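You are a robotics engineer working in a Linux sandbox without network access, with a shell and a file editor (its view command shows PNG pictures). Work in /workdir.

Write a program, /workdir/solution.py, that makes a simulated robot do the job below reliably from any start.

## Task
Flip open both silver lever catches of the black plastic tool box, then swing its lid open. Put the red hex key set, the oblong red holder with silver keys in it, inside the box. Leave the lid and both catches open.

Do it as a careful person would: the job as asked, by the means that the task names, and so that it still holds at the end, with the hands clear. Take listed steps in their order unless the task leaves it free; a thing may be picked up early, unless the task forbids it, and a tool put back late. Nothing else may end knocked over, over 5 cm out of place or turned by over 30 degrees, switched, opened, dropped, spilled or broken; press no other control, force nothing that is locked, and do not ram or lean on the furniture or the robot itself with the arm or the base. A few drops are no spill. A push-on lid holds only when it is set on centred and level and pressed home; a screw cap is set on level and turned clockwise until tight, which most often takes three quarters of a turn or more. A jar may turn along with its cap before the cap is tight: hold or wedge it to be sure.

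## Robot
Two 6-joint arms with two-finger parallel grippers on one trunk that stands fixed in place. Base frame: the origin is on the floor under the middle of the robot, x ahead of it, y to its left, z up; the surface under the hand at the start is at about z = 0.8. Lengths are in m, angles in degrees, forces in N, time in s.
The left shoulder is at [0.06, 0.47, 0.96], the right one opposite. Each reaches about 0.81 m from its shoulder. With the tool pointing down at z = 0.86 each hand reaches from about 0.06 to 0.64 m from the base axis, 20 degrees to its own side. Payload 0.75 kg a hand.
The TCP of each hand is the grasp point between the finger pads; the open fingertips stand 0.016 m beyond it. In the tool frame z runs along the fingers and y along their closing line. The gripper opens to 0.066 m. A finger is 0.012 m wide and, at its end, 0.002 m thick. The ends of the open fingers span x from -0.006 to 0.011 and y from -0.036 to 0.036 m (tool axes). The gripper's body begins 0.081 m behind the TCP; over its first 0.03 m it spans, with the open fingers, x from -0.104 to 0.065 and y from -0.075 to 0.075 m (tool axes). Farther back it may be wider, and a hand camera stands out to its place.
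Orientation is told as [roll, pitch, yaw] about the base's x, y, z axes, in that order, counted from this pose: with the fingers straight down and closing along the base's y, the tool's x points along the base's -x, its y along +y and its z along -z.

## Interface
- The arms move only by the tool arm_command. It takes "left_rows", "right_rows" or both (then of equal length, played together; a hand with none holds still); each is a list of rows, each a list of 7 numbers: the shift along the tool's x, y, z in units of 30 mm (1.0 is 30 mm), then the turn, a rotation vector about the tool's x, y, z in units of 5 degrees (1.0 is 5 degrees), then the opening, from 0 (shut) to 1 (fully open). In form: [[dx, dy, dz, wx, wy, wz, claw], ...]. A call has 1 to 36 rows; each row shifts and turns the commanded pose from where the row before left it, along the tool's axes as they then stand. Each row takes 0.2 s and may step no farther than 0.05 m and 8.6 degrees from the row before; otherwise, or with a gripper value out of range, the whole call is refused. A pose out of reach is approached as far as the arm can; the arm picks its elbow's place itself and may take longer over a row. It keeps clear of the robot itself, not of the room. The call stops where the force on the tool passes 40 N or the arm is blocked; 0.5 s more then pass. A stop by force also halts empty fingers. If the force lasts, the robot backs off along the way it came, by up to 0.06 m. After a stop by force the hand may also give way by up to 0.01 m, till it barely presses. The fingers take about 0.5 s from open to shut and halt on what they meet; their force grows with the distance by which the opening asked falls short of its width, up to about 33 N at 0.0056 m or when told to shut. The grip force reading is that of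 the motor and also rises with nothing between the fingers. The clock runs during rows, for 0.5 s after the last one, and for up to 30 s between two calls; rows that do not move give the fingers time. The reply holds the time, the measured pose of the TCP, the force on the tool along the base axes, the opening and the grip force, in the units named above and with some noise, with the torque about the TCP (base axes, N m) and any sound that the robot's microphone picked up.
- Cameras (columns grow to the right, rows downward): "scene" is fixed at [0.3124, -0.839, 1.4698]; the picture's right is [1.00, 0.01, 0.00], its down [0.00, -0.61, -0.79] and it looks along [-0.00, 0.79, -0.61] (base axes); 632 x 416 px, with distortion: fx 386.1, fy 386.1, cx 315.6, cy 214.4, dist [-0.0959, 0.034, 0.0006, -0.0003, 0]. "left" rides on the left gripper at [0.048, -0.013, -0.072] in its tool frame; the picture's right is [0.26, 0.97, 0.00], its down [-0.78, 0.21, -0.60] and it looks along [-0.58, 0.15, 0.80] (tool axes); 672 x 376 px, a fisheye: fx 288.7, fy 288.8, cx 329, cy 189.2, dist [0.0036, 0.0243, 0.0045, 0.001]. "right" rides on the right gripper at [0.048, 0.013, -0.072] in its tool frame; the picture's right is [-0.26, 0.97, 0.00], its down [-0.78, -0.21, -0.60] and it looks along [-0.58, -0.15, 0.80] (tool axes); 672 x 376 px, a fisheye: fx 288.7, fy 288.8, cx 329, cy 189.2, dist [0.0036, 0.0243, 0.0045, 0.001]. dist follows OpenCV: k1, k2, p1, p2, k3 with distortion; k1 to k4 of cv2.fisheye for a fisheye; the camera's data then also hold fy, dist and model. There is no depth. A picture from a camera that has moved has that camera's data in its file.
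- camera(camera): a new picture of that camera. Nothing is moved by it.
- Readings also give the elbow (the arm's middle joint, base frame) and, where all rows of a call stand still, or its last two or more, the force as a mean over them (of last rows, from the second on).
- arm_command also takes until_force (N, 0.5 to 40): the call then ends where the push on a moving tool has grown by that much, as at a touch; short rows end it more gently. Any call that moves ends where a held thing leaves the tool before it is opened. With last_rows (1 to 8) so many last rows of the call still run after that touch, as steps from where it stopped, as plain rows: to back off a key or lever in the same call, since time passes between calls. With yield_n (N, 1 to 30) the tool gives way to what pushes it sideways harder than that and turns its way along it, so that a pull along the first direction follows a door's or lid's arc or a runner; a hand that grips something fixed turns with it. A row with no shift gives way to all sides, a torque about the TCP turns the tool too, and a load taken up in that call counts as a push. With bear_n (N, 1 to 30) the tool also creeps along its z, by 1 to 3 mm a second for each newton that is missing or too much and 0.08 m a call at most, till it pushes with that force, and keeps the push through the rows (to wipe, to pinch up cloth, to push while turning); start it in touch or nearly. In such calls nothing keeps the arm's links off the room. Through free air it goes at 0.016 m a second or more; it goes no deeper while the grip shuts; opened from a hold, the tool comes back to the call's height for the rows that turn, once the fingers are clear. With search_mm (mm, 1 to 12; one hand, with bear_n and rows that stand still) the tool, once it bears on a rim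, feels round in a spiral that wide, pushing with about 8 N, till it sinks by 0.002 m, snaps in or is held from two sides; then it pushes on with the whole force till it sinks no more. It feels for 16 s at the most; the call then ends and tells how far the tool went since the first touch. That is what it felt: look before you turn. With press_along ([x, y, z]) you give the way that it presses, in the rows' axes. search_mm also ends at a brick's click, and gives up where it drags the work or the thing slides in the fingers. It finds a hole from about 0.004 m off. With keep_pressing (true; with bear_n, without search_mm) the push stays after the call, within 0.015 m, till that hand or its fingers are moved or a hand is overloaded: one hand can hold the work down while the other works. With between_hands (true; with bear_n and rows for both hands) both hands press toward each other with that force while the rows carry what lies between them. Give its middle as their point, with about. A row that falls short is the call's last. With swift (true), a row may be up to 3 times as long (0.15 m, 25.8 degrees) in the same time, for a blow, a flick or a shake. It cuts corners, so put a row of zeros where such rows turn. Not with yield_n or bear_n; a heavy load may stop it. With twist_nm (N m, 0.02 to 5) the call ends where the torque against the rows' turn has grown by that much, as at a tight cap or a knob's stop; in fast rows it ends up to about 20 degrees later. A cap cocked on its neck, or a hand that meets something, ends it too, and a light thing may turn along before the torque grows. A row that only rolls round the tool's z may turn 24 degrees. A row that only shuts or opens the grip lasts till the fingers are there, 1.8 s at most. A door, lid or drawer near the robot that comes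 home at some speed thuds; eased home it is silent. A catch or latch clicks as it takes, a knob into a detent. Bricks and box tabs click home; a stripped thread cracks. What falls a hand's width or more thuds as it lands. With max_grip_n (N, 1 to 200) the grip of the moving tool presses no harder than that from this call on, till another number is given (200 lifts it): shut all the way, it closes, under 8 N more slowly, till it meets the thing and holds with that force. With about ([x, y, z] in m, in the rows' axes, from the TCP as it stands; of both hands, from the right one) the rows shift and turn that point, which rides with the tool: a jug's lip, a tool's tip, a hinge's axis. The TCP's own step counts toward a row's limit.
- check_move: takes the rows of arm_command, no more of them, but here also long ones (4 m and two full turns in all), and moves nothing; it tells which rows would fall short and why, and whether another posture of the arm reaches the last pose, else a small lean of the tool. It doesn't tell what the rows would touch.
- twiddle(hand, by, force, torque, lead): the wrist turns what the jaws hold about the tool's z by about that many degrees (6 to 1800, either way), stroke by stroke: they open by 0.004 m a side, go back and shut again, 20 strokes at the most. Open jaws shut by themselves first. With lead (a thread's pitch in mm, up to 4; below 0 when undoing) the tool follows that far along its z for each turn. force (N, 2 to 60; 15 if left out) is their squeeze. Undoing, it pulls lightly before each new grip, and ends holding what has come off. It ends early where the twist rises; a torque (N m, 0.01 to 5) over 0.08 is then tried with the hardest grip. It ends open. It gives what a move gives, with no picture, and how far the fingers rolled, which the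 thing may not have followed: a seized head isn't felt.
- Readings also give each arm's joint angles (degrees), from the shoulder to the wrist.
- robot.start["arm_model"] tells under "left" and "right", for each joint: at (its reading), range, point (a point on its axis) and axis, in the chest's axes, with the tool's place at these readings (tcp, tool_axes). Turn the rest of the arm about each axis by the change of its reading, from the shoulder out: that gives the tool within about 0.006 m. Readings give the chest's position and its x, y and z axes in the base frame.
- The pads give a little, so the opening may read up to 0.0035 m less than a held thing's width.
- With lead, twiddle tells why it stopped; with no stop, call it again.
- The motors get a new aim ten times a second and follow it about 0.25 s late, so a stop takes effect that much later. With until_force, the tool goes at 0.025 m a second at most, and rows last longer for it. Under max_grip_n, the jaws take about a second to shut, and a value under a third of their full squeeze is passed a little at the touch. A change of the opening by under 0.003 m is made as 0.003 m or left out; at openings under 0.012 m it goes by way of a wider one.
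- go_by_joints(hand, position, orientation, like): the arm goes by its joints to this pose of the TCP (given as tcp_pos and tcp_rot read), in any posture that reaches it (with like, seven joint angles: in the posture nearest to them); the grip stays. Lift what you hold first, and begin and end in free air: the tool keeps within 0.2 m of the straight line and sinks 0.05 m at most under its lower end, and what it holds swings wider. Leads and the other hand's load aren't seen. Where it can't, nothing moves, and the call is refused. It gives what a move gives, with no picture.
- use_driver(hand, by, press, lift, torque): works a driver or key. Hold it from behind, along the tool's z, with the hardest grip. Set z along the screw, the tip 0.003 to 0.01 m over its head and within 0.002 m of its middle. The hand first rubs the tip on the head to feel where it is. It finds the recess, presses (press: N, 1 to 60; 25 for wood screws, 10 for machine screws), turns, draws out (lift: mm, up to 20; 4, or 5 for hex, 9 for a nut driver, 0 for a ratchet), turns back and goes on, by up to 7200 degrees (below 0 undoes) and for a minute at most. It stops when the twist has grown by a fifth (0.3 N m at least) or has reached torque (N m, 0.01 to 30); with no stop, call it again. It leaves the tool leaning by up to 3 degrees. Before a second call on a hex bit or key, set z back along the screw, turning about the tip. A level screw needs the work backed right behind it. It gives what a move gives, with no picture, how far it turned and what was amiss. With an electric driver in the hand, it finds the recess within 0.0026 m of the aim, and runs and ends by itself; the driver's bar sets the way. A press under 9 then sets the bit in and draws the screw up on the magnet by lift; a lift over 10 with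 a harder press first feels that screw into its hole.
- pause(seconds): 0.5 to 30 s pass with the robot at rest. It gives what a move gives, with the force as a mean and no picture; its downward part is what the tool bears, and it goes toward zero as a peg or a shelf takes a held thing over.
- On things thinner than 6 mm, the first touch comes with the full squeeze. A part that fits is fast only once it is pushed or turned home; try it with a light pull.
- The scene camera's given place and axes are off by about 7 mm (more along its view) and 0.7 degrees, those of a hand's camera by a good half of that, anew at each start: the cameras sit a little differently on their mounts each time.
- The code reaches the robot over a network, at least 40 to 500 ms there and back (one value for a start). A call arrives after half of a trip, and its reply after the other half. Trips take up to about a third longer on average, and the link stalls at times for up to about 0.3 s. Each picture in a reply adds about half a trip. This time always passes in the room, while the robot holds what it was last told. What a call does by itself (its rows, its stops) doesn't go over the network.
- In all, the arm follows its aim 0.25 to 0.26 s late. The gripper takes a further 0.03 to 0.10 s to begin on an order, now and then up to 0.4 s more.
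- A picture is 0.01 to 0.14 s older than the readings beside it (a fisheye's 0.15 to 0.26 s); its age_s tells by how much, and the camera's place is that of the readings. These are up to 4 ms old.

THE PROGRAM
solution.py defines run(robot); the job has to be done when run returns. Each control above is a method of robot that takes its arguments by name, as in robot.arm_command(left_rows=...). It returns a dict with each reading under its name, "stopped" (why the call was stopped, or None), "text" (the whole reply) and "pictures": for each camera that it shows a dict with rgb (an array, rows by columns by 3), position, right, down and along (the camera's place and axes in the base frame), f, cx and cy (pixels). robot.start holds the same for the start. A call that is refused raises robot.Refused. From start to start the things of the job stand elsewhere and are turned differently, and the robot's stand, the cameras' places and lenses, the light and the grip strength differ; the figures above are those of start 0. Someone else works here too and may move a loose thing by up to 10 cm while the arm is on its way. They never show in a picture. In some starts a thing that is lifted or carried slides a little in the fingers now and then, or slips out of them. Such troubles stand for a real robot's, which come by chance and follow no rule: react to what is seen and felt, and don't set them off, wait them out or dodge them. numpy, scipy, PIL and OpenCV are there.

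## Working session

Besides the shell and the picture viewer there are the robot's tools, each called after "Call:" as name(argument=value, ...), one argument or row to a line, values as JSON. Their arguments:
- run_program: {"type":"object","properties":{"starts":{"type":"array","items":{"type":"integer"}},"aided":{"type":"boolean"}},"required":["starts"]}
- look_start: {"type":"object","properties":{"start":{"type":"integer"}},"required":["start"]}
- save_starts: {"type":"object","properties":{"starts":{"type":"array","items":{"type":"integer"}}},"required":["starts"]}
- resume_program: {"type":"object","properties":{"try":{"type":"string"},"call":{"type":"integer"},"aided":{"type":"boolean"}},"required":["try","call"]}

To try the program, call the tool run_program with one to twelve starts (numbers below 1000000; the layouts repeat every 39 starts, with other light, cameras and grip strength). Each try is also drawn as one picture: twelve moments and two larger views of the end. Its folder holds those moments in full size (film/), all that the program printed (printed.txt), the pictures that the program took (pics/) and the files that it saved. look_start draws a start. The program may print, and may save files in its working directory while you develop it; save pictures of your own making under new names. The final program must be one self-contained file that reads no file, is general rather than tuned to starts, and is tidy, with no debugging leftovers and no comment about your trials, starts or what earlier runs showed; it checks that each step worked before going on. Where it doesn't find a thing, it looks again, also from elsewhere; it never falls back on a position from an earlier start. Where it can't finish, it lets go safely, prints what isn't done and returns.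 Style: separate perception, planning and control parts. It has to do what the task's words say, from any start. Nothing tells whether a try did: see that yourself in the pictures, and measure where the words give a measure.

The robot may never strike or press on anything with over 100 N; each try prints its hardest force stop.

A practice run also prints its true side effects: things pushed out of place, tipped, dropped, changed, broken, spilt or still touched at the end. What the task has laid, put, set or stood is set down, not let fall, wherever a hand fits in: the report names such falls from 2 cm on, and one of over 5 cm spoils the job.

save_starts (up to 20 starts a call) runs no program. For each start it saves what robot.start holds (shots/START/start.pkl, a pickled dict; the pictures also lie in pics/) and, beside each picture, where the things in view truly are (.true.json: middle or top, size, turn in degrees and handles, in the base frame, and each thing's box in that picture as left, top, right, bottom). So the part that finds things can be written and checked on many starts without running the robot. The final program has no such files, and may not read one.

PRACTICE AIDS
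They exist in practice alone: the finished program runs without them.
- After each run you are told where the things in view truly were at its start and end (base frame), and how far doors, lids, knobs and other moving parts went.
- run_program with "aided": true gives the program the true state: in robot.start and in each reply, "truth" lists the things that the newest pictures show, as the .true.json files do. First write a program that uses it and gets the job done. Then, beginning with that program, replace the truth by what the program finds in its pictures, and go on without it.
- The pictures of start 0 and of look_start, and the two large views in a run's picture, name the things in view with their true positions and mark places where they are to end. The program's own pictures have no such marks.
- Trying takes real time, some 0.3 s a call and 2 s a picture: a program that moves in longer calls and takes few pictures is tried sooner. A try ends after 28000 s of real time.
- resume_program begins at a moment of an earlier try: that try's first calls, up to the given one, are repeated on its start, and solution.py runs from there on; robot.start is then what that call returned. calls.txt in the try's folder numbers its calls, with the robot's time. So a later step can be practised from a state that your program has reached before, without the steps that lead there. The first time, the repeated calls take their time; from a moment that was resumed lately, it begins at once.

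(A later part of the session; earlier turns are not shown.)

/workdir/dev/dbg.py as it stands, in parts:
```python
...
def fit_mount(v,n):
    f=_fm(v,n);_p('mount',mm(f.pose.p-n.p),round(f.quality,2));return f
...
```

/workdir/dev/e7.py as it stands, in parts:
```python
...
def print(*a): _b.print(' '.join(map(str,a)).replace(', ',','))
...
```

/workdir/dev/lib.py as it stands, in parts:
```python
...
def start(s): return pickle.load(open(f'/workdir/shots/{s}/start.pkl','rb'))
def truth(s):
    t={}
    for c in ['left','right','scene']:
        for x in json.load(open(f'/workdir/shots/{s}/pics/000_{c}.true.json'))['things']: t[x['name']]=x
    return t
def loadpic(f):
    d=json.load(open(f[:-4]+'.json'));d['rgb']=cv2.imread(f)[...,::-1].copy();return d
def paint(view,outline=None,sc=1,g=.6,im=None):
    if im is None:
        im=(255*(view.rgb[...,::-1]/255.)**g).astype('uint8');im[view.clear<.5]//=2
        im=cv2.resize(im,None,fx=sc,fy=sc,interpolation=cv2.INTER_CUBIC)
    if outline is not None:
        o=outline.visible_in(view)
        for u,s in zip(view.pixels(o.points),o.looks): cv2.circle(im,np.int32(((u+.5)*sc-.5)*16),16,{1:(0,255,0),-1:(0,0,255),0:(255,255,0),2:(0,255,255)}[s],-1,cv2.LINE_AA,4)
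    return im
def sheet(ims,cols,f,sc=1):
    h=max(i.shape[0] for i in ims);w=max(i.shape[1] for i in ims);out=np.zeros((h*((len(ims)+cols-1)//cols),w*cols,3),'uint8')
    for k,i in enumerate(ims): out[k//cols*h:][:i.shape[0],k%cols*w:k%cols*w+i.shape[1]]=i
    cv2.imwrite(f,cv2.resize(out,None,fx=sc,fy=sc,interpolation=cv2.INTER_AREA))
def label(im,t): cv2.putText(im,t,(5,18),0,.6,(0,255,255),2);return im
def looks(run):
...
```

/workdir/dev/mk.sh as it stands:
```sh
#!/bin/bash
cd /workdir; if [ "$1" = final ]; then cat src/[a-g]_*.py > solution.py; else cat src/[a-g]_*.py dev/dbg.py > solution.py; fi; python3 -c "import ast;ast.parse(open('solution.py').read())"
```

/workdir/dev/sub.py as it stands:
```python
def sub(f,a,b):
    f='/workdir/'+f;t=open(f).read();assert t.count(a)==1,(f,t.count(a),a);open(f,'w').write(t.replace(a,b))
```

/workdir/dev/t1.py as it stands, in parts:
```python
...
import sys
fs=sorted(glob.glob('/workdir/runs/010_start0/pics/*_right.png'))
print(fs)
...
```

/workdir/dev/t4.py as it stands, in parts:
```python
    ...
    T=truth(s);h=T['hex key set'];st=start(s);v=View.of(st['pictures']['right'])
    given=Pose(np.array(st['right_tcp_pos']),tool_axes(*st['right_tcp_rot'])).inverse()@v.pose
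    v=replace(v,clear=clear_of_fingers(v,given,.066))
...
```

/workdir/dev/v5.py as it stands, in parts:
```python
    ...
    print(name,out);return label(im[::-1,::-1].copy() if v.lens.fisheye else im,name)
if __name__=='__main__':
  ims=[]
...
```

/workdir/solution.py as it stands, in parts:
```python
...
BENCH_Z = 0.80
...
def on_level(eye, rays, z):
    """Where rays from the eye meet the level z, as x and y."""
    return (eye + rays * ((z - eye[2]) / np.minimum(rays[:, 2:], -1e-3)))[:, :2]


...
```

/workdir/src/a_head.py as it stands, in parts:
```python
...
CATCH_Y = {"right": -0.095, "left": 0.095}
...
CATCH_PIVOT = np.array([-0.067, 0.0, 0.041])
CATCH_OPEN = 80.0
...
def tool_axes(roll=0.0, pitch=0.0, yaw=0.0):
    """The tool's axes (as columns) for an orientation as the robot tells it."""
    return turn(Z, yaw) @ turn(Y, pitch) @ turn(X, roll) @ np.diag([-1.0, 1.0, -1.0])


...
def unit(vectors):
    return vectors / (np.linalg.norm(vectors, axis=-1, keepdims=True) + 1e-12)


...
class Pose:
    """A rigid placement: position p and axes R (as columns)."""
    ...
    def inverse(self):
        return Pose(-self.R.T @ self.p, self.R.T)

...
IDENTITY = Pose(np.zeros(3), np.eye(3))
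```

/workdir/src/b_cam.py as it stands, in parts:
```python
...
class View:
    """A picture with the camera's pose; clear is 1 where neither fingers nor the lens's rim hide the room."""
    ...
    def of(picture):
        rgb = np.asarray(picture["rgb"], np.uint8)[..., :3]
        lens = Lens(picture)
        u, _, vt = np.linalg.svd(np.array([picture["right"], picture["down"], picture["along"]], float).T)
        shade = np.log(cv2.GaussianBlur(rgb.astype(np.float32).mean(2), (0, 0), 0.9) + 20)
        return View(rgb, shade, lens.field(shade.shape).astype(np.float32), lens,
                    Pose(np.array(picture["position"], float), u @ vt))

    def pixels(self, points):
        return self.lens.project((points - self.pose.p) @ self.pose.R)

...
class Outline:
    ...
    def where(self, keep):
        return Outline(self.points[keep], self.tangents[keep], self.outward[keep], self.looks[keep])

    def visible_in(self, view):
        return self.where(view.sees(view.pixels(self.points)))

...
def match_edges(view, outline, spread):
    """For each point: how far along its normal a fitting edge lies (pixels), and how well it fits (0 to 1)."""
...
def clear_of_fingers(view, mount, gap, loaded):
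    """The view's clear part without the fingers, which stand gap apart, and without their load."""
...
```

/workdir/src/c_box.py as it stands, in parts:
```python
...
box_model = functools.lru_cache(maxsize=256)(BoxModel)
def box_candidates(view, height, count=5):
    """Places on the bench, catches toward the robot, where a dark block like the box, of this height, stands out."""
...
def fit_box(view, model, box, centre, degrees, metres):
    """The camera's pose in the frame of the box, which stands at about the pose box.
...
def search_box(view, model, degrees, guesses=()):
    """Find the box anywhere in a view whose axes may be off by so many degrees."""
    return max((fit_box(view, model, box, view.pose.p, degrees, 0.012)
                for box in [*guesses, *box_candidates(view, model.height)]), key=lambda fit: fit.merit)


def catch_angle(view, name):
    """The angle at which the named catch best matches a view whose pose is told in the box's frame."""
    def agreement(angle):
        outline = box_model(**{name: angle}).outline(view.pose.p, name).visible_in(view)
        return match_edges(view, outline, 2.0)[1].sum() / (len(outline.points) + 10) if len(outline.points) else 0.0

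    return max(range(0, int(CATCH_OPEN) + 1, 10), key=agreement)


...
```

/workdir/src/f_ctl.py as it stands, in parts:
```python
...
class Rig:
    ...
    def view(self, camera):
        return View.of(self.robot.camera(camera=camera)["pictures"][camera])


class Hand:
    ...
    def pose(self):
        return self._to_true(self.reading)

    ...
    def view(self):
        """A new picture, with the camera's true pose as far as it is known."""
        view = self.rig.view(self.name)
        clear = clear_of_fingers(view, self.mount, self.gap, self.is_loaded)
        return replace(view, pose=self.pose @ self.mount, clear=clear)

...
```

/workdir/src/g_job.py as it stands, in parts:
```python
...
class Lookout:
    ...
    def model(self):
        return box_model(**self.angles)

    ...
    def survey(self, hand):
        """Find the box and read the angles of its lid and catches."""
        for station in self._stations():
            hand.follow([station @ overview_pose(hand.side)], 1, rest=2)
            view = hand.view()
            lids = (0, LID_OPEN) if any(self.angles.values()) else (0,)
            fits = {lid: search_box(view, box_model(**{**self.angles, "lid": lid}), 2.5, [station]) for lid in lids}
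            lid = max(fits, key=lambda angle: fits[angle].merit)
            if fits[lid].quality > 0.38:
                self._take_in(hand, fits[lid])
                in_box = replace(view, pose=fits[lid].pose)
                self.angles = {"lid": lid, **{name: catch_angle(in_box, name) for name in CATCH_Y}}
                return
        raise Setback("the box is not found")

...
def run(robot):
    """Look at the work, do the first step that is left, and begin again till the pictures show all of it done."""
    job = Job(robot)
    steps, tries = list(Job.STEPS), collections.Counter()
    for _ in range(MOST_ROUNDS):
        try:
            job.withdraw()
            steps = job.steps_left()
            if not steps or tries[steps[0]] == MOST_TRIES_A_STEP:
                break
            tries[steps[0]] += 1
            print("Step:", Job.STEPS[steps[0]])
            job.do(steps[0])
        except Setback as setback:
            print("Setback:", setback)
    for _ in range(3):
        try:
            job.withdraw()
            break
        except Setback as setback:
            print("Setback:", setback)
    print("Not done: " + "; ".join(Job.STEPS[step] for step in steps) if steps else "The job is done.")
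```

```bash
cd /workdir/dev; nproc; cat > c1.py <<'EOF'
# collect fitted survey views of unaided runs
from lib import *
import sys,os
from concurrent.futures import ProcessPoolExecutor
s0=start(0)
GIVEN=Pose(np.array(s0['right_tcp_pos']),tool_axes(*s0['right_tcp_rot'])).inverse()@View.of(s0['pictures']['right']).pose
def work(run):
    pics=sorted(glob.glob(run+'/pics/*_right.png'))
    V=[View.of(loadpic(f)) for f in pics]
    mount=fit_mount(V[:2],GIVEN).pose
    out=[]
    for f,v in zip(pics,V):
        a=v.pose.R[:,2]
        if a[0]>0.68 and -0.75<a[2]<-0.5 and v.pose.p[2]>1.02 and f!=pics[0]:
            k=len(out)
            ang=[dict(),dict(right=80),dict(right=80,left=80),dict(right=80,left=80,lid=105.0)][min(k,3)]
            v=replace(v,pose=v.pose@GIVEN.inverse()@mount,clear=clear_of_fingers(v,mount,.066,False))
            fit=search_box(v,box_model(**ang),2.5)
            out.append(dict(f=f,ang=ang,view=replace(v,pose=fit.pose),q=fit.quality))
    return out
if __name__=='__main__':
    runs=sorted(r for a in sys.argv[1:] for r in glob.glob(f'/workdir/runs/{a}_start*'))
    with ProcessPoolExecutor() as ex: R=sum(ex.map(work,runs),[])
    for e in R: e['view']=(e['view'].clear.astype('uint8'),e['view'].pose.p,e['view'].pose.R)
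    pickle.dump(R,open('surveys.pkl','wb'));print(len(R))
EOF
time OMP_NUM_THREADS=1 python3 c1.py 028 029
cat > c2.py <<'EOF'
from lib import *
def load():
    R=pickle.load(open('/workdir/dev/surveys.pkl','rb'))
    for e in R:
        c,p,r=e['view'];e['view']=replace(View.of(loadpic(e['f'])),clear=c.astype('float32'),pose=Pose(p,r));e['id']=e['f'].split('start')[1].replace('/pics/','.')[:-10]
    return R
def prof(view,name):
    def agreement(angle):
        outline = box_model(**{name: angle}).outline(view.pose.p, name).visible_in(view)
        return match_edges(view, outline, 2.0)[1].sum() / (len(outline.points) + 10) if len(outline.points) else 0.0
    return np.array([agreement(a) for a in range(0,81,10)])
if __name__=='__main__':
    rows=[]
    for e in load():
        for n in CATCH_Y:
            p=prof(e['view'],n);t=e['ang'].get(n,0)
            m=p[7:].max()-p[:7].max() if t else p[:4].max()-p[4:].max()
            rows.append((m,e['id'],n,t,round(e['q'],2),(p*100).round().astype(int).tolist()))
    for r in sorted(rows)[:25]: print(round(r[0],2),*r[1:])
    print(len(rows),np.percentile([r[0] for r in rows],[5,25,50,75]))
EOF
python3 c2.py
```

```text
2
121
-0.06 119.127 right 80 0.41 [21, 31, 37, 27, 44, 35, 42, 37, 39]
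-0.03 123.128 right 80 0.55 [18, 22, 30, 22, 33, 17, 26, 19, 29]
-0.02 122.057 right 80 0.41 [9, 7, 11, 9, 10, 10, 17, 15, 12]
-0.01 122.130 right 80 0.56 [23, 28, 42, 29, 37, 21, 32, 29, 41]
-0.0 119.160 right 80 0.49 [15, 29, 21, 21, 18, 26, 26, 29, 25]
0.01 113.127 right 80 0.6 [24, 25, 40, 29, 32, 18, 29, 27, 42]
0.01 119.012 left 0 0.48 [19, 31, 22, 31, 30, 26, 20, 10, 9]
0.02 122.208 right 80 0.57 [30, 35, 41, 30, 36, 22, 34, 32, 43]
0.02 119.127 left 80 0.41 [13, 18, 19, 13, 14, 17, 22, 24, 21]
0.02 122.158 right 80 0.57 [24, 26, 40, 30, 39, 24, 33, 32, 43]
0.03 108.130 right 80 0.57 [22, 25, 36, 27, 37, 23, 32, 28, 40]
0.03 113.160 right 80 0.59 [25, 32, 30, 31, 17, 12, 37, 40, 40]
0.03 101.132 right 80 0.59 [16, 25, 31, 33, 32, 30, 38, 41, 41]
0.04 101.163 right 80 0.59 [22, 31, 31, 32, 29, 27, 39, 43, 41]
0.04 108.165 right 80 0.58 [22, 30, 37, 27, 31, 13, 29, 27, 41]
0.04 122.179 right 80 0.58 [22, 30, 39, 26, 35, 24, 30, 30, 43]
0.04 114.163 right 80 0.61 [31, 34, 39, 24, 38, 17, 32, 29, 43]
0.04 121.130 right 80 0.57 [23, 23, 37, 25, 40, 20, 35, 29, 44]
0.05 117.134 right 80 0.59 [24, 27, 41, 28, 36, 20, 32, 30, 46]
0.05 102.131 right 80 0.61 [15, 18, 31, 23, 22, 23, 44, 36, 49]
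0.05 111.160 right 80 0.57 [29, 29, 40, 26, 36, 20, 32, 30, 45]
0.06 109.160 right 80 0.59 [30, 32, 40, 28, 33, 19, 36, 29, 46]
0.06 107.163 right 80 0.61 [27, 31, 41, 25, 38, 23, 33, 29, 47]
0.07 121.160 right 80 0.58 [28, 30, 35, 18, 37, 20, 34, 29, 45]
0.07 111.127 right 80 0.57 [22, 26, 37, 19, 38, 18, 29, 29, 45]
242 [0.03449672 0.11810075 0.16527794 0.35321943]
real	1m41.022s
user	3m10.031s
sys	0m7.779s
```

```bash
cd /workdir/dev; cat > c3.py <<'EOF'
from c2 import *
import sys
R={e['id']:e for e in load()}
ims=[]
for a in sys.argv[1:]:
    i,n,*angs=a.split(':');e=R[i];v=e['view']
    c=v.pixels(np.array([[-0.085,CATCH_Y[n],0.055]]))[0].astype(int);sc=3;h=52
    for ang in angs:
        o=box_model(**{**e['ang'],n:int(ang)}).outline(v.pose.p) if ang!='-' else None
        im=paint(v,o,sc=sc);im=np.pad(im,((h*sc,)*2,(h*sc,)*2,(0,0)))
        ims.append(label(im[c[1]*sc:(c[1]+2*h)*sc,c[0]*sc:(c[0]+2*h)*sc][::-1,::-1].copy(),f'{i} {n} {ang}'))
sheet(ims,4,'../view/a.png')
EOF
rm -f ../view/a.png; python3 c3.py 122.130:right:-:80:20:40 119.127:right:-:80 122.057:right:-:80 123.128:right:-:80 119.012:left:-:0
```

```text
Traceback (most recent call last):
  File "/workdir/dev/c3.py", line 11, in <module>
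    ims.append(label(im[c[1]*sc:(c[1]+2*h)*sc,c[0]*sc:(c[0]+2*h)*sc][::-1,::-1].copy(),f'{i} {n} {ang}'))
               ~~~~~^^^^^^^^^^^^^^^^^^^^^^^^^^^^^^^^^^^^^^^^^^^^^^^^^^^^^^^^^^^^^^^^^^^^^^^^^^^^^^^^^^^^
  File "/workdir/dev/lib.py", line 23, in label
    def label(im,t): cv2.putText(im,t,(5,18),0,.6,(0,255,255),2);return im
                     ~~~~~~~~~~~^^^^^^^^^^^^^^^^^^^^^^^^^^^^^^^^
cv2.error: OpenCV(4.12.0) :-1: error: (-5:Bad argument) in function 'putText'
> Overload resolution failed:
>  - Layout of the output array img is incompatible with cv::Mat
>  - Expected Ptr<cv::UMat> for argument 'img'
```

View /workdir/view/a.png

```text
The path /workdir/view/a.png does not exist. Please provide a valid path.
```

```bash
cd /workdir/dev; sed -i 's/label(im\[c\[1\]\*sc:(c\[1\]+2\*h)\*sc,c\[0\]\*sc:(c\[0\]+2\*h)\*sc\]\[::-1,::-1\].copy()/label(np.ascontiguousarray(im[c[1]*sc:(c[1]+2*h)*sc,c[0]*sc:(c[0]+2*h)*sc][::-1,::-1])/' c3.py; python3 - <<'EOF'
from c2 import *
R={e['id']:e for e in load()}
for i in ['122.130','119.127','122.057','123.128','119.012']:
    v=R[i]['view'];print(i,v.pose.p,v.pixels(np.array([[-0.085,-.095,0.055],[-0.085,.095,0.055]])))
EOF
```

```text
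122.130 [-0.23329161 -0.08527908  0.25613225] [[326.7764964   98.33294053]
 [521.04937762  62.71166763]]
119.127 [-0.22214147 -0.07196948  0.25233402] [[365.4029343  106.22594982]
 [573.64561948  70.41038884]]
122.057 [-0.21523105 -0.07843555  0.25293968] [[313.92548929  98.82699031]
 [519.54800102  63.15503328]]
123.128 [-0.23291361 -0.09429257  0.25320046] [[340.71308142  97.17075118]
 [533.93961457  65.95232224]]
119.012 [-0.18379991 -0.10316166  0.26865921] [[374.62437966  49.39710578]
 [575.58610047  -8.84740567]]
```

```bash
cd /workdir/dev; sed -i 's/\[0\].astype(int);sc=3/[0].astype(int).clip(0);sc=3/' c3.py; python3 c3.py 122.130:right:-:80:20:40 119.127:right:-:80 122.057:right:-:80 123.128:right:-:80 119.012:left:-:0
```

```text
(no output)
```

View /workdir/view/a.png

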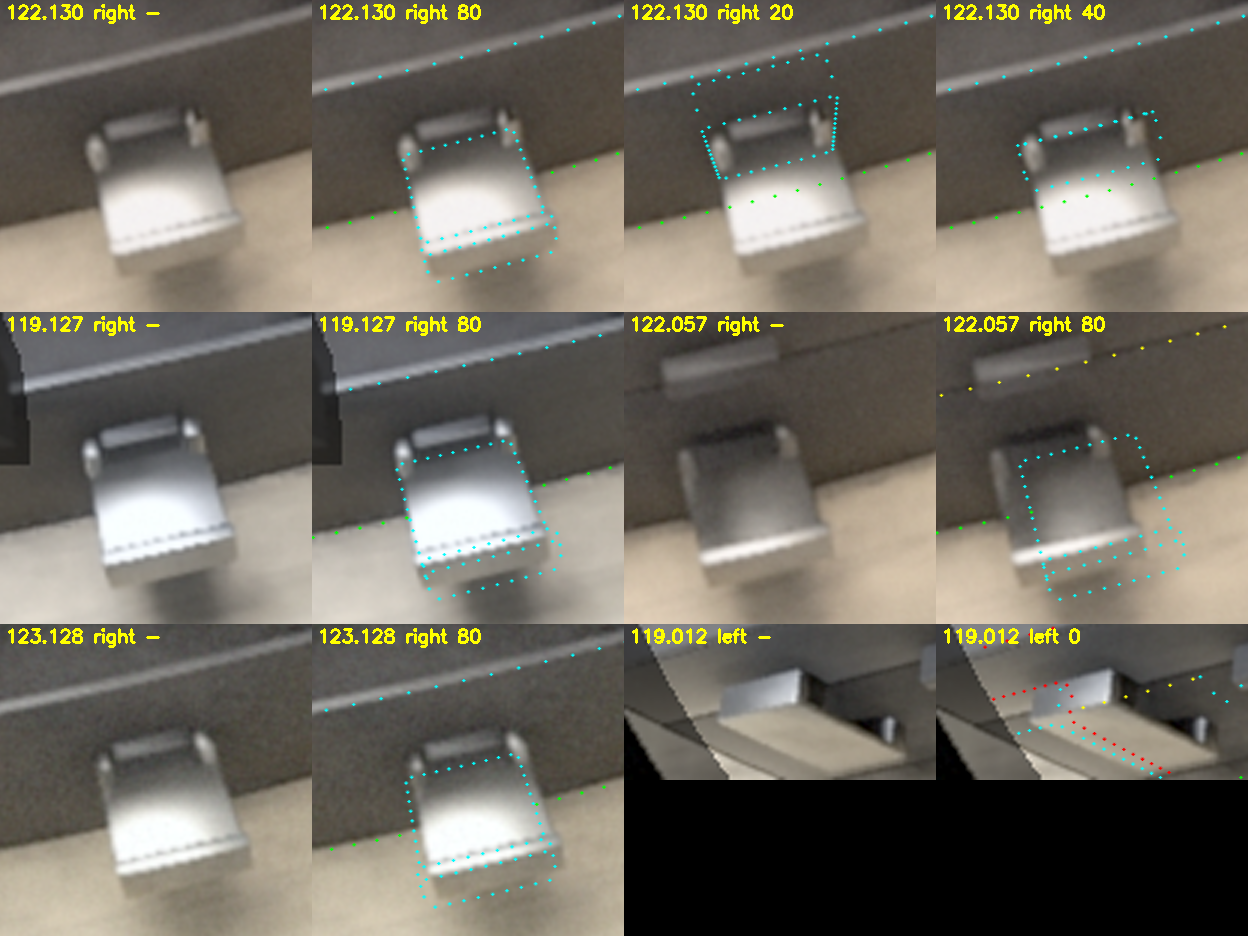

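```bash
cd /workdir/dev; cat x_partial.py; cat mx.sh; cat > c4.py <<'EOF'
# survey views of aided debug runs, with true angles
from lib import *
from concurrent.futures import ProcessPoolExecutor
import re
def work(f):
    r,s=re.search(r'(\d+)_start(\d+)',f).groups();out=[]
    try: L=looks(f'{r}.{s}')
    except Exception as ex: return []
    for e in L:
        if e['by']=='survey' and 'tang' in e and e['hand']=='right':
            t=e['tang']
            if 3<t['lid']<100: continue
            lid=105.0 if t['lid']>50 else 0
            m=box_model(lid=lid,right=e['angles']['right'],left=e['angles']['left'])
            fit=search_box(e['view'],m,2.5,[e['box'],e['tbox']])
            v=e['view']
            out.append(dict(id=e['id'],pic=e['pic'],ang=dict(lid=lid,right=round(t['right']),left=round(t['left'])),prior=e['angles'],view=(v.clear.astype('uint8'),fit.pose.p,fit.pose.R),q=fit.quality))
    return out
if __name__=='__main__':
    fs=sorted(glob.glob('/workdir/runs/02*/looks.pkl'))
    with ProcessPoolExecutor() as ex: R=sum(ex.map(work,fs),[])
    pickle.dump(R,open('surveys2.pkl','wb'));print(len(R))
    for e in R:
        if any(3<e['ang'][n]<77 for n in CATCH_Y): print(e['id'],e['ang'],e['prior'],round(e['q'],2))
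EOF
time OMP_NUM_THREADS=1 python3 c4.py
```

```text
_sw=Job.swing_catch;_seen=set()
def _swing(self,hand,name):
    if name in _seen: return _sw(self,hand,name)
    _seen.add(name)
    trail = (hand.target.p - hand.pose.p) * [0, 1, 1]
    hand.follow([(self.box @ pose).shifted(trail) for pose in pry_twist(name)], rest=1)
    n=1+(name=='left')^(int(self.box.p[0]>.46)*0)
    hand.follow([self.box @ pose for pose in pry_swing(name)[:1 if name=='right' else 2]], step=0.004, rest=1)
    raise Setback('experiment')
Job.swing_catch=_swing
#!/bin/bash
cd /workdir; cat src/[a-g]_*.py dev/dbg.py dev/$1.py > solution.py; python3 -c "import ast;ast.parse(open('solution.py').read())"
196
021.2.9 {'lid': 0, 'right': 58, 'left': 0} {'lid': 0, 'right': 80.0, 'left': 0} 0.59
021.4.9 {'lid': 0, 'right': 66, 'left': 0} {'lid': 0, 'right': 80.0, 'left': 0} 0.6
021.4.15 {'lid': 0, 'right': 66, 'left': 80} {'lid': 0, 'right': 70, 'left': 80.0} 0.56
021.4.18 {'lid': 105.0, 'right': 68, 'left': 80} {'lid': 105.0, 'right': 70, 'left': 80} 0.62
021.4.26 {'lid': 105.0, 'right': 68, 'left': 80} {'lid': 105.0, 'right': 70, 'left': 80} 0.62
025.63.11 {'lid': 0, 'right': 80, 'left': 15} {'lid': 0, 'right': 80, 'left': 80.0} 0.53
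026.20.7 {'lid': 0, 'right': 39, 'left': 0} {'lid': 0, 'right': 0, 'left': 0} 0.64
026.20.14 {'lid': 0, 'right': 80, 'left': 42} {'lid': 0, 'right': 80, 'left': 0} 0.58
026.63.7 {'lid': 0, 'right': 43, 'left': 0} {'lid': 0, 'right': 0, 'left': 0} 0.63
026.63.14 {'lid': 0, 'right': 80, 'left': 43} {'lid': 0, 'right': 80, 'left': 0} 0.57
026.7.7 {'lid': 0, 'right': 38, 'left': 0} {'lid': 0, 'right': 0, 'left': 0} 0.59
026.7.14 {'lid': 0, 'right': 80, 'left': 42} {'lid': 0, 'right': 80, 'left': 0} 0.53
real	3m15.245s
user	6m5.952s
sys	0m14.681s
```

```bash
cd /workdir/dev; cat > c5.py <<'EOF'
from c2 import *
def load2():
    R=pickle.load(open('/workdir/dev/surveys2.pkl','rb'))
    for e in R:
        c,p,r=e['view'];e['view']=replace(View.of(e['pic']),clear=c.astype('float32'),pose=Pose(p,r))
    return R
ALL=load()+load2()
ANG=list(range(0,81,10))
def ev(fn,show=12):
    rows=[]
    for e in ALL:
        for n in CATCH_Y:
            p=np.array([fn(e['view'],n,a,e['ang'].get('lid',0)) for a in ANG]);t=e['ang'].get(n,0)
            if t>=65: m=p[7:].max()-p[:7].max()
            elif t<25: m=p[:4].max()-p[4:].max()
            else: m=p[4:7].max()-max(p[7:].max(),p[:3].max())
            rows.append((m,e['id'],n,t,round(e['q'],2),(p*100).round().astype(int).tolist()))
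    for r in sorted(rows)[:show]: print(round(r[0],2),*r[1:])
    print(fn.__name__,len(rows),np.percentile([r[0] for r in rows],[1,5,25,50,75]).round(2))
    print('partial',[(r[3],round(r[0],2)) for r in rows if 3<r[3]<77])
def base(view,name,angle,lid):
    o=box_model(**{name: angle}).outline(view.pose.p, name).visible_in(view)
    return match_edges(view,o,2.0)[1].sum()/(len(o.points)+10) if len(o.points) else 0.0
def bylen(view,name,angle,lid):
    o=box_model(**{name: angle}).outline(view.pose.p, name).visible_in(view)
    if not len(o.points): return 0.
    w=np.linalg.norm(np.cross(o.tangents,unit(o.points-view.pose.p)),axis=1)
    return match_edges(view,o,2.0)[1]@w/(w.sum()+10)
def away(view,name,angle,lid,r=0.014):
    o=box_model(**{name: angle}).outline(view.pose.p, name).visible_in(view)
    if not len(o.points): return 0.
    eye=view.pose.p;n=unit(np.cross(Y,CATCH_PIVOT-eye))
    o=o.where(abs((o.points-eye)@n)>r)
    if not len(o.points): return 0.
    return match_edges(view,o,2.0)[1].sum()/(len(o.points)+10)
def away8(v,n,a,l): return away(v,n,a,l,.008)
if __name__=='__main__':
    for f in (base,bylen,away8,away): ev(f,10)
EOF
python3 c5.py
```

```text
-0.06 119.127 right 80 0.41 [21, 31, 37, 27, 44, 35, 42, 37, 39]
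-0.03 123.128 right 80 0.55 [18, 22, 30, 22, 33, 17, 26, 19, 29]
-0.02 122.057 right 80 0.41 [9, 7, 11, 9, 10, 10, 17, 15, 12]
-0.01 122.130 right 80 0.56 [23, 28, 42, 29, 37, 21, 32, 29, 41]
-0.0 119.160 right 80 0.49 [15, 29, 21, 21, 18, 26, 26, 29, 25]
0.01 022.6.23 right 80 0.57 [22, 32, 42, 26, 35, 19, 29, 27, 42]
0.01 026.20.7 right 39 0.64 [29, 29, 35, 34, 36, 20, 26, 14, 13]
0.01 021.1.32 right 80 0.56 [24, 26, 40, 27, 32, 20, 29, 27, 41]
0.01 023.12.20 right 80 0.6 [14, 21, 28, 30, 30, 26, 40, 42, 40]
0.01 113.127 right 80 0.6 [24, 25, 40, 29, 32, 18, 29, 27, 42]
base 634 [0.01 0.04 0.12 0.16 0.36]
partial [(58, np.float64(0.07)), (66, np.float64(0.02)), (66, np.float64(0.04)), (68, np.float64(0.06)), (68, np.float64(0.07)), (15, np.float64(0.14)), (39, np.float64(0.01)), (42, np.float64(0.28)), (43, np.float64(0.23)), (43, np.float64(0.16)), (38, np.float64(0.14)), (42, np.float64(0.24))]
-0.03 123.128 right 80 0.55 [18, 21, 29, 18, 33, 15, 24, 17, 29]
-0.02 122.057 right 80 0.41 [10, 8, 14, 12, 11, 11, 19, 17, 13]
-0.02 119.160 right 80 0.49 [16, 32, 19, 17, 18, 24, 26, 29, 25]
0.01 119.127 right 80 0.41 [19, 27, 30, 21, 36, 27, 36, 33, 37]
0.01 108.130 right 80 0.57 [21, 22, 31, 18, 37, 19, 25, 22, 38]
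0.01 113.127 right 80 0.6 [23, 22, 38, 21, 32, 16, 23, 20, 39]
0.01 122.130 right 80 0.56 [21, 24, 35, 18, 38, 18, 25, 23, 39]
0.02 114.163 right 80 0.61 [31, 33, 35, 17, 39, 13, 25, 23, 41]
0.02 119.127 left 80 0.41 [13, 18, 17, 11, 13, 15, 21, 24, 21]
0.02 121.130 right 80 0.57 [22, 18, 30, 15, 40, 15, 29, 24, 43]
bylen 634 [0.01 0.05 0.13 0.17 0.36]
partial [(58, np.float64(0.16)), (66, np.float64(0.04)), (66, np.float64(0.04)), (68, np.float64(0.07)), (68, np.float64(0.08)), (15, np.float64(0.16)), (39, np.float64(0.03)), (42, np.float64(0.26)), (43, np.float64(0.26)), (43, np.float64(0.15)), (38, np.float64(0.15)), (42, np.float64(0.23))]
-0.09 119.160 right 80 0.49 [15, 30, 19, 11, 8, 15, 21, 22, 14]
-0.05 119.127 right 80 0.41 [13, 23, 23, 22, 22, 32, 40, 33, 35]
-0.02 122.057 right 80 0.41 [10, 8, 10, 8, 13, 11, 20, 17, 14]
-0.01 026.20.7 right 39 0.64 [28, 25, 28, 27, 25, 16, 26, 10, 7]
-0.0 023.12.20 right 80 0.6 [9, 16, 26, 18, 18, 20, 40, 40, 35]
0.0 024.53.22 right 80 0.62 [23, 20, 38, 23, 18, 7, 36, 31, 38]
0.01 119.127 left 80 0.41 [13, 17, 11, 7, 20, 17, 21, 22, 19]
0.01 024.53.14 right 80 0.61 [12, 13, 33, 22, 16, 10, 37, 34, 39]
0.02 023.11.14 right 80 0.62 [8, 18, 28, 16, 21, 18, 37, 38, 38]
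0.02 113.160 right 80 0.59 [19, 29, 24, 17, 9, 6, 37, 39, 35]
away8 634 [0.01 0.06 0.15 0.19 0.26]
partial [(58, np.float64(0.21)), (66, np.float64(0.05)), (66, np.float64(0.03)), (68, np.float64(0.07)), (68, np.float64(0.06)), (15, np.float64(0.17)), (39, np.float64(-0.01)), (42, np.float64(0.25)), (43, np.float64(0.24)), (43, np.float64(0.12)), (38, np.float64(0.1)), (42, np.float64(0.19))]
-0.18 119.160 right 80 0.49 [20, 38, 26, 0, 0, 10, 7, 21, 13]
-0.04 119.127 left 80 0.41 [17, 26, 10, 0, 0, 13, 21, 22, 19]
-0.04 021.4.9 right 66 0.6 [16, 13, 10, 0, 0, 34, 22, 31, 21]
-0.03 122.057 right 80 0.41 [15, 7, 10, 0, 0, 11, 21, 18, 15]
-0.02 021.4.15 right 66 0.56 [13, 15, 8, 0, 0, 31, 23, 30, 18]
-0.02 119.127 right 80 0.41 [15, 22, 8, 0, 0, 14, 34, 27, 32]
-0.01 024.53.22 right 80 0.62 [25, 19, 37, 0, 0, 6, 32, 27, 36]
-0.01 100.058 left 0 0.75 [30, 10, 7, 0, 0, 31, 19, 15, 3]
0.0 113.160 right 80 0.59 [22, 33, 30, 0, 0, 6, 10, 33, 32]
0.0 023.12.30 right 80 0.62 [25, 38, 34, 0, 0, 7, 23, 39, 35]
away 634 [-0.01  0.06  0.16  0.2   0.25]
partial [(58, np.float64(0.21)), (66, np.float64(-0.04)), (66, np.float64(-0.02)), (68, np.float64(0.14)), (68, np.float64(0.07)), (15, np.float64(0.02)), (39, np.float64(0.02)), (42, np.float64(0.11)), (43, np.float64(0.1)), (43, np.float64(0.07)), (38, np.float64(0.12)), (42, np.float64(0.09))]
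```

```bash
cd /workdir/dev; cat > c6.py <<'EOF'
from c5 import *
print('q offline',np.percentile([e['q'] for e in load()],[0,2,5,25,50]).round(2),'q aided',np.percentile([e['q'] for e in load2()],[0,2,5,25,50]).round(2))
print([(e['id'],round(e['q'],2)) for e in ALL if e['q']<.52])
s0=start(0)
GIVEN=Pose(np.array(s0['right_tcp_pos']),tool_axes(*s0['right_tcp_rot'])).inverse()@View.of(s0['pictures']['right']).pose
for run in sorted(glob.glob('/workdir/runs/02[89]_*')):
    V=[View.of(loadpic(f)) for f in sorted(glob.glob(run+'/pics/*_right.png'))[:2]]
    f=fit_mount(V,GIVEN);print(run[-3:],round(f.quality,2),((f.pose.p-GIVEN.p)*1000).round(),end='; ')
R={e['id']:e for e in load()}
ims=[]
for i in ['119.012','119.127','119.160','122.057']:
    e=R[i];v=e['view'];ims.append(label(paint(v,box_model(**e['ang']).outline(v.pose.p))[::-1,::-1].copy(),i))
sheet(ims,2,'../view/a.png')
EOF
rm -f ../view/a.png; python3 c6.py
```

```text
q offline [0.41 0.48 0.55 0.6  0.62] q aided [0.53 0.55 0.56 0.6  0.63]
[('119.012', 0.48), ('119.127', 0.41), ('119.160', 0.49), ('122.057', 0.41)]
100 0.83 [-3.  3. -2.]; 101 0.85 [ 2.  1. -6.]; 102 0.9 [-5. -3.  9.]; 103 0.83 [-0. -1.  4.]; 104 0.89 [-3. -3.  4.]; 105 0.86 [ 3. -3. -7.]; 106 0.85 [ 1. -1. -3.]; 107 0.86 [-3. -2.  3.]; 108 0.83 [-3. -3.  4.]; 109 0.83 [ 0. -1. -7.]; 110 0.91 [-6. -5.  9.]; 111 0.85 [-5.  0.  1.]; 112 0.89 [-4. -5.  3.]; 113 0.86 [ 6. -2.  0.]; 114 0.87 [ 1. -0. -3.]; 115 0.86 [-5. -3.  6.]; 116 0.92 [-2. -3. -1.]; 117 0.86 [ 1. -1. -1.]; 118 0.81 [-5.  0.  3.]; 119 0.89 [ 0.  0. -1.]; 120 0.86 [-3. -1. 10.]; 121 0.83 [-4. -7.  6.]; 122 0.85 [ 0. -1.  1.]; 123 0.86 [ 3. -2.  1.]; 
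```

View /workdir/view/a.png

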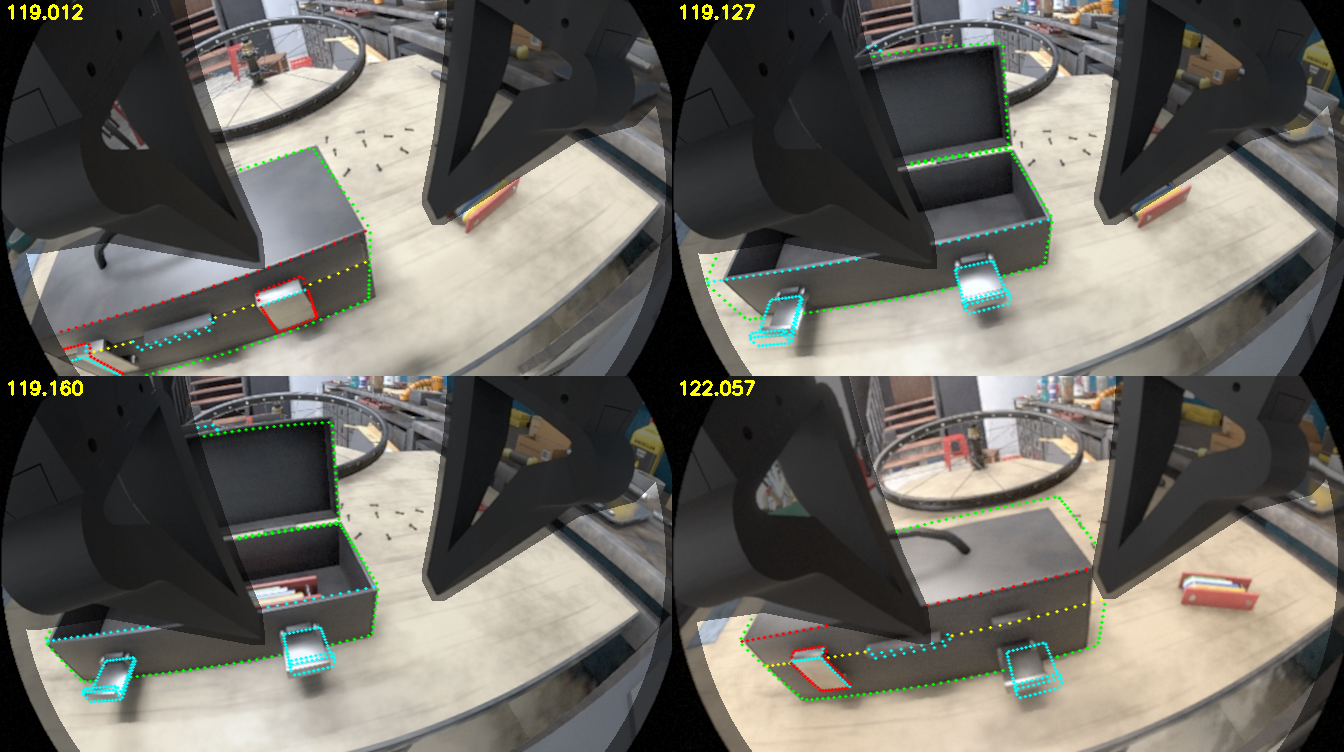

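```bash
cd /workdir/dev; cat > c7.py <<'EOF'
from c5 import *
for e in sorted(ALL,key=lambda e:e['q'])[:14]:
    v=e['view'];m=box_model(**e['ang']);t=time.time()
    f=fit_box(v,m,IDENTITY,v.pose.p,1.5,0.010)
    g=fit_box(v,m,IDENTITY,np.array([0,0,.05]),2.5,0.008)
    print(e['id'],round(e['q'],2),'eye',round(f.quality,2),round(f.support),((f.pose.p-v.pose.p)*1000).round(),'box',round(g.quality,2),round(g.support),((g.pose.p-v.pose.p)*1000).round(),round(time.time()-t,2))
EOF
python3 c7.py
```

```text
122.057 0.41 eye 0.64 197 [-18.  -3.   4.] box 0.63 196 [-18.  -3.   4.] 0.49
119.127 0.41 eye 0.62 191 [ -9. -18.   1.] box 0.63 192 [ -9. -19.   0.] 0.44
119.012 0.48 eye 0.71 212 [ -2. -30.   1.] box 0.71 214 [ -2. -30.   1.] 0.43
119.160 0.49 eye 0.63 189 [  8. -12.   3.] box 0.63 190 [ 11. -10.   8.] 0.36
025.63.11 0.53 eye 0.7 207 [ 0. -0.  0.] box 0.7 207 [ 0. -0.  0.] 0.39
022.1.11 0.53 eye 0.53 161 [ 0. -0.  0.] box 0.53 161 [ 0. -0.  0.] 0.36
026.7.14 0.53 eye 0.65 179 [-0.  0. -1.] box 0.65 179 [-0.  0. -1.] 0.36
121.093 0.54 eye 0.54 153 [ 0. -0.  0.] box 0.54 153 [ 0. -0.  0.] 0.37
021.1.15 0.54 eye 0.54 165 [-0. -0. -0.] box 0.54 165 [-0.  0. -0.] 0.35
122.094 0.54 eye 0.54 171 [-0. -0. -0.] box 0.54 172 [-0. -0. -0.] 0.35
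021.1.39 0.55 eye 0.55 172 [0. 0. 0.] box 0.55 172 [-0.  0.  0.] 0.39
021.1.18 0.55 eye 0.55 175 [-0.  0.  0.] box 0.55 174 [-0.  0.  0.] 0.37
123.128 0.55 eye 0.6 201 [-1.  5. -0.] box 0.6 201 [-1.  5. -0.] 0.38
108.094 0.55 eye 0.56 172 [-0.  1. -0.] box 0.56 172 [-0.  1.  0.] 0.33
```

```bash
cd /workdir/dev; python3 - <<'EOF'
from sub import sub
sub('src/c_box.py','''    """Find the box anywhere in a view whose axes may be off by so many degrees."""
    return max((fit_box(view, model, box, view.pose.p, degrees, 0.012)
                for box in [*guesses, *box_candidates(view, model.height)]), key=lambda fit: fit.merit)
''','''    """Find the box anywhere in a view whose axes may be off by so many degrees; the best find is fitted anew."""
    rough = max((fit_box(view, model, box, view.pose.p, degrees, 0.012)
                 for box in [*guesses, *box_candidates(view, model.height)]), key=lambda fit: fit.merit)
    return fit_box(replace(view, pose=rough.pose), model, IDENTITY, rough.pose.p, 0.6 * degrees, 0.010)
''')
sub('src/c_box.py','''def catch_angle(view, name):
    """The angle at which the named catch best matches a view whose pose is told in the box's frame."""
    def agreement(angle):
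        outline = box_model(**{name: angle}).outline(view.pose.p, name).visible_in(view)
        return match_edges(view, outline, 2.0)[1].sum() / (len(outline.points) + 10) if len(outline.points) else 0.0

    return max(range(0, int(CATCH_OPEN) + 1, 10), key=agreement)
''','''def catch_angle(view, name, expected):
    """The angle at which the named catch best matches a view whose pose is told in the box's frame.

    Bright metal against a light bench shows weak edges, so a close call goes to the expected angle.
    """
    def agreement(angle):
        outline = box_model(**{name: angle}).outline(view.pose.p, name).visible_in(view)
        if len(outline.points) == 0:
            return 0.0
        lengths = np.linalg.norm(np.cross(outline.tangents, unit(outline.points - view.pose.p)), axis=1)
        return match_edges(view, outline, 2.0)[1] @ lengths / (lengths.sum() + 10)

    return max(range(0, int(CATCH_OPEN) + 1, 10), key=lambda angle: agreement(angle) + 0.08 * (angle == expected))
''')
sub('src/g_job.py','''                self.angles = {"lid": lid, **{name: catch_angle(in_box, name) for name in CATCH_Y}}
''','''                self.angles = {"lid": lid, **{name: catch_angle(in_box, name, self.angles[name]) for name in CATCH_Y}}
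''')
EOF
cat t_scene.py | head -30
cat > c8.py <<'EOF'
from c5 import *
from concurrent.futures import ProcessPoolExecutor
s0=start(0)
GIVEN=Pose(np.array(s0['right_tcp_pos']),tool_axes(*s0['right_tcp_rot'])).inverse()@View.of(s0['pictures']['right']).pose
def work(k):
    e=ALL[k];v=e['view'];ang={'lid':0,'right':0,'left':0,**e['ang']};prior=e.get('prior',ang);res=None
    if 'f' in e:
        raw=replace(v,pose=View.of(loadpic(e['f'])).pose)
        fits={lid:search_box(raw,box_model(**{**ang,'lid':lid}),2.5) for lid in (0,105.0)}
        v=replace(v,pose=fits[ang['lid']].pose)
        res=(fits[ang['lid']].quality,fits[ang['lid']].merit/fits[105.0-ang['lid']].merit)
    out=[]
    for n in CATCH_Y:
        p=np.array([bylen(v,n,a,0)+.08*(a==prior[n]) for a in ANG]);t=ang[n]
        if t>=65: m=p[7:].max()-p[:7].max()
        elif t<25: m=p[:4].max()-p[4:].max()
        else: m=p[3:7].max()-p[7:].max()
        q=p-.08*(np.array(ANG)==prior[n])+.08*(np.array(ANG)==80)
        out.append((round(m,2),e['id'],n,t,catch_angle(v,n,prior[n]),round(q[:7].max()-q[7:].max(),2) if t<60 else None))
    return e['id'],res,out
if __name__=='__main__':
    with ProcessPoolExecutor() as ex: R=list(ex.map(work,range(len(ALL))))
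    print('quality',sorted((round(r[1][0],2),r[0]) for r in R if r[1])[:5]);print('lid ratio',sorted((round(r[1][1],2),r[0]) for r in R if r[1])[:5])
    O=sum((r[2] for r in R),[]);print(*sorted(O)[:10],sep='\n');print('not open but expected open:',sorted((o[5],o[1],o[2],o[3]) for o in O if o[5] is not None)[:8])
EOF
time OMP_NUM_THREADS=1 python3 c8.py | sed 's/np.float64//g'
```

```text
from lib import *
ims=[]
for s in range(39):
    st=start(s);T=truth(s);v=View.of(st['pictures']['scene']);t0=time.time()
    box,fit=search_box(v,box_model(),0.7);e=box.p-np.r_[T['tool box']['centre'][:2],.8]
    print(s,(e*1000).round(),round(box.yaw,1),round(fit.quality,2),round(fit.support),round(time.time()-t0,1),end=' | ' if s%2==0 else '\n')
    if np.linalg.norm(e)>.035: ims.append(label(paint(replace(v,pose=fit.pose),box_model().outline(fit.pose.p)),str(s)))
if ims: sheet(ims,3,'/workdir/view/a.png',.8)
quality [(0.54, '121.093'), (0.54, '122.094'), (0.56, '108.094'), (0.56, '122.130'), (0.57, '108.130')]
lid ratio [(1.6, '118.095'), (1.62, '109.013'), (1.62, '109.092'), (1.65, '106.091'), (1.65, '116.013')]
((0.05), '021.4.9', 'right', 66, 80, None)
((0.09), '108.130', 'right', 80, 80, None)
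((0.09), '122.130', 'right', 80, 80, None)
((0.1), '113.127', 'right', 80, 80, None)
((0.1), '114.163', 'right', 80, 80, None)
((0.1), '121.130', 'right', 80, 80, None)
((0.11), '021.2.15', 'right', 80, 80, None)
((0.11), '022.6.23', 'right', 80, 80, None)
((0.11), '023.12.20', 'right', 80, 80, None)
((0.11), '023.12.30', 'right', 80, 70, None)
not open but expected open: [((0.14), '026.20.7', 'right', 39), ((0.17), '022.6.2', 'left', 0), ((0.18), '021.2.9', 'right', 58), ((0.2), '026.63.7', 'right', 43), ((0.22), '026.7.7', 'right', 38), ((0.25), '026.63.14', 'left', 43), ((0.27), '103.012', 'left', 0), ((0.28), '025.63.11', 'left', 15)]
real	3m49.717s
user	7m11.499s
sys	0m17.995s
```

```bash
cd /workdir/dev; cat > c9.py <<'EOF'
from lib import *
E=[]
for f in sorted(glob.glob('/workdir/shots/*/start.pkl')):
    s=f.split('/')[-2];st=start(s);T=truth(s);v=View.of(st['pictures']['scene'])
    if 'tool box' not in T: continue
    fit=search_box(v,box_model(),0.7);box=v.pose@fit.pose.inverse()
    p=on_level(v.pose.p,box.p[None]-v.pose.p,BENCH_Z)[0]
    E.append((round(float(np.linalg.norm(p-T['tool box']['centre'][:2]))*1000),s,round(box.yaw),round(fit.quality,2)))
print(len(E),sorted(E)[::-1][:12],np.median([e[0] for e in E]),sorted(e[3] for e in E)[:6])
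EOF
python3 c9.py; cd ..; dev/mk.sh final; awk 'length>120{print FILENAME": "FNR}' solution.py
```

```text
39 [(449, '28', -11, 0.27), (37, '4', 1, 0.75), (32, '31', 0, 0.68), (29, '22', 0, 0.52), (26, '10', 1, 0.55), (21, '32', 0, 0.61), (21, '1', 0, 0.55), (19, '26', 1, 0.63), (19, '23', 0, 0.57), (19, '16', 1, 0.62), (18, '37', 0, 0.57), (18, '34', 1, 0.53)] 15.0 [0.27, 0.47, 0.5, 0.51, 0.52, 0.53]
```

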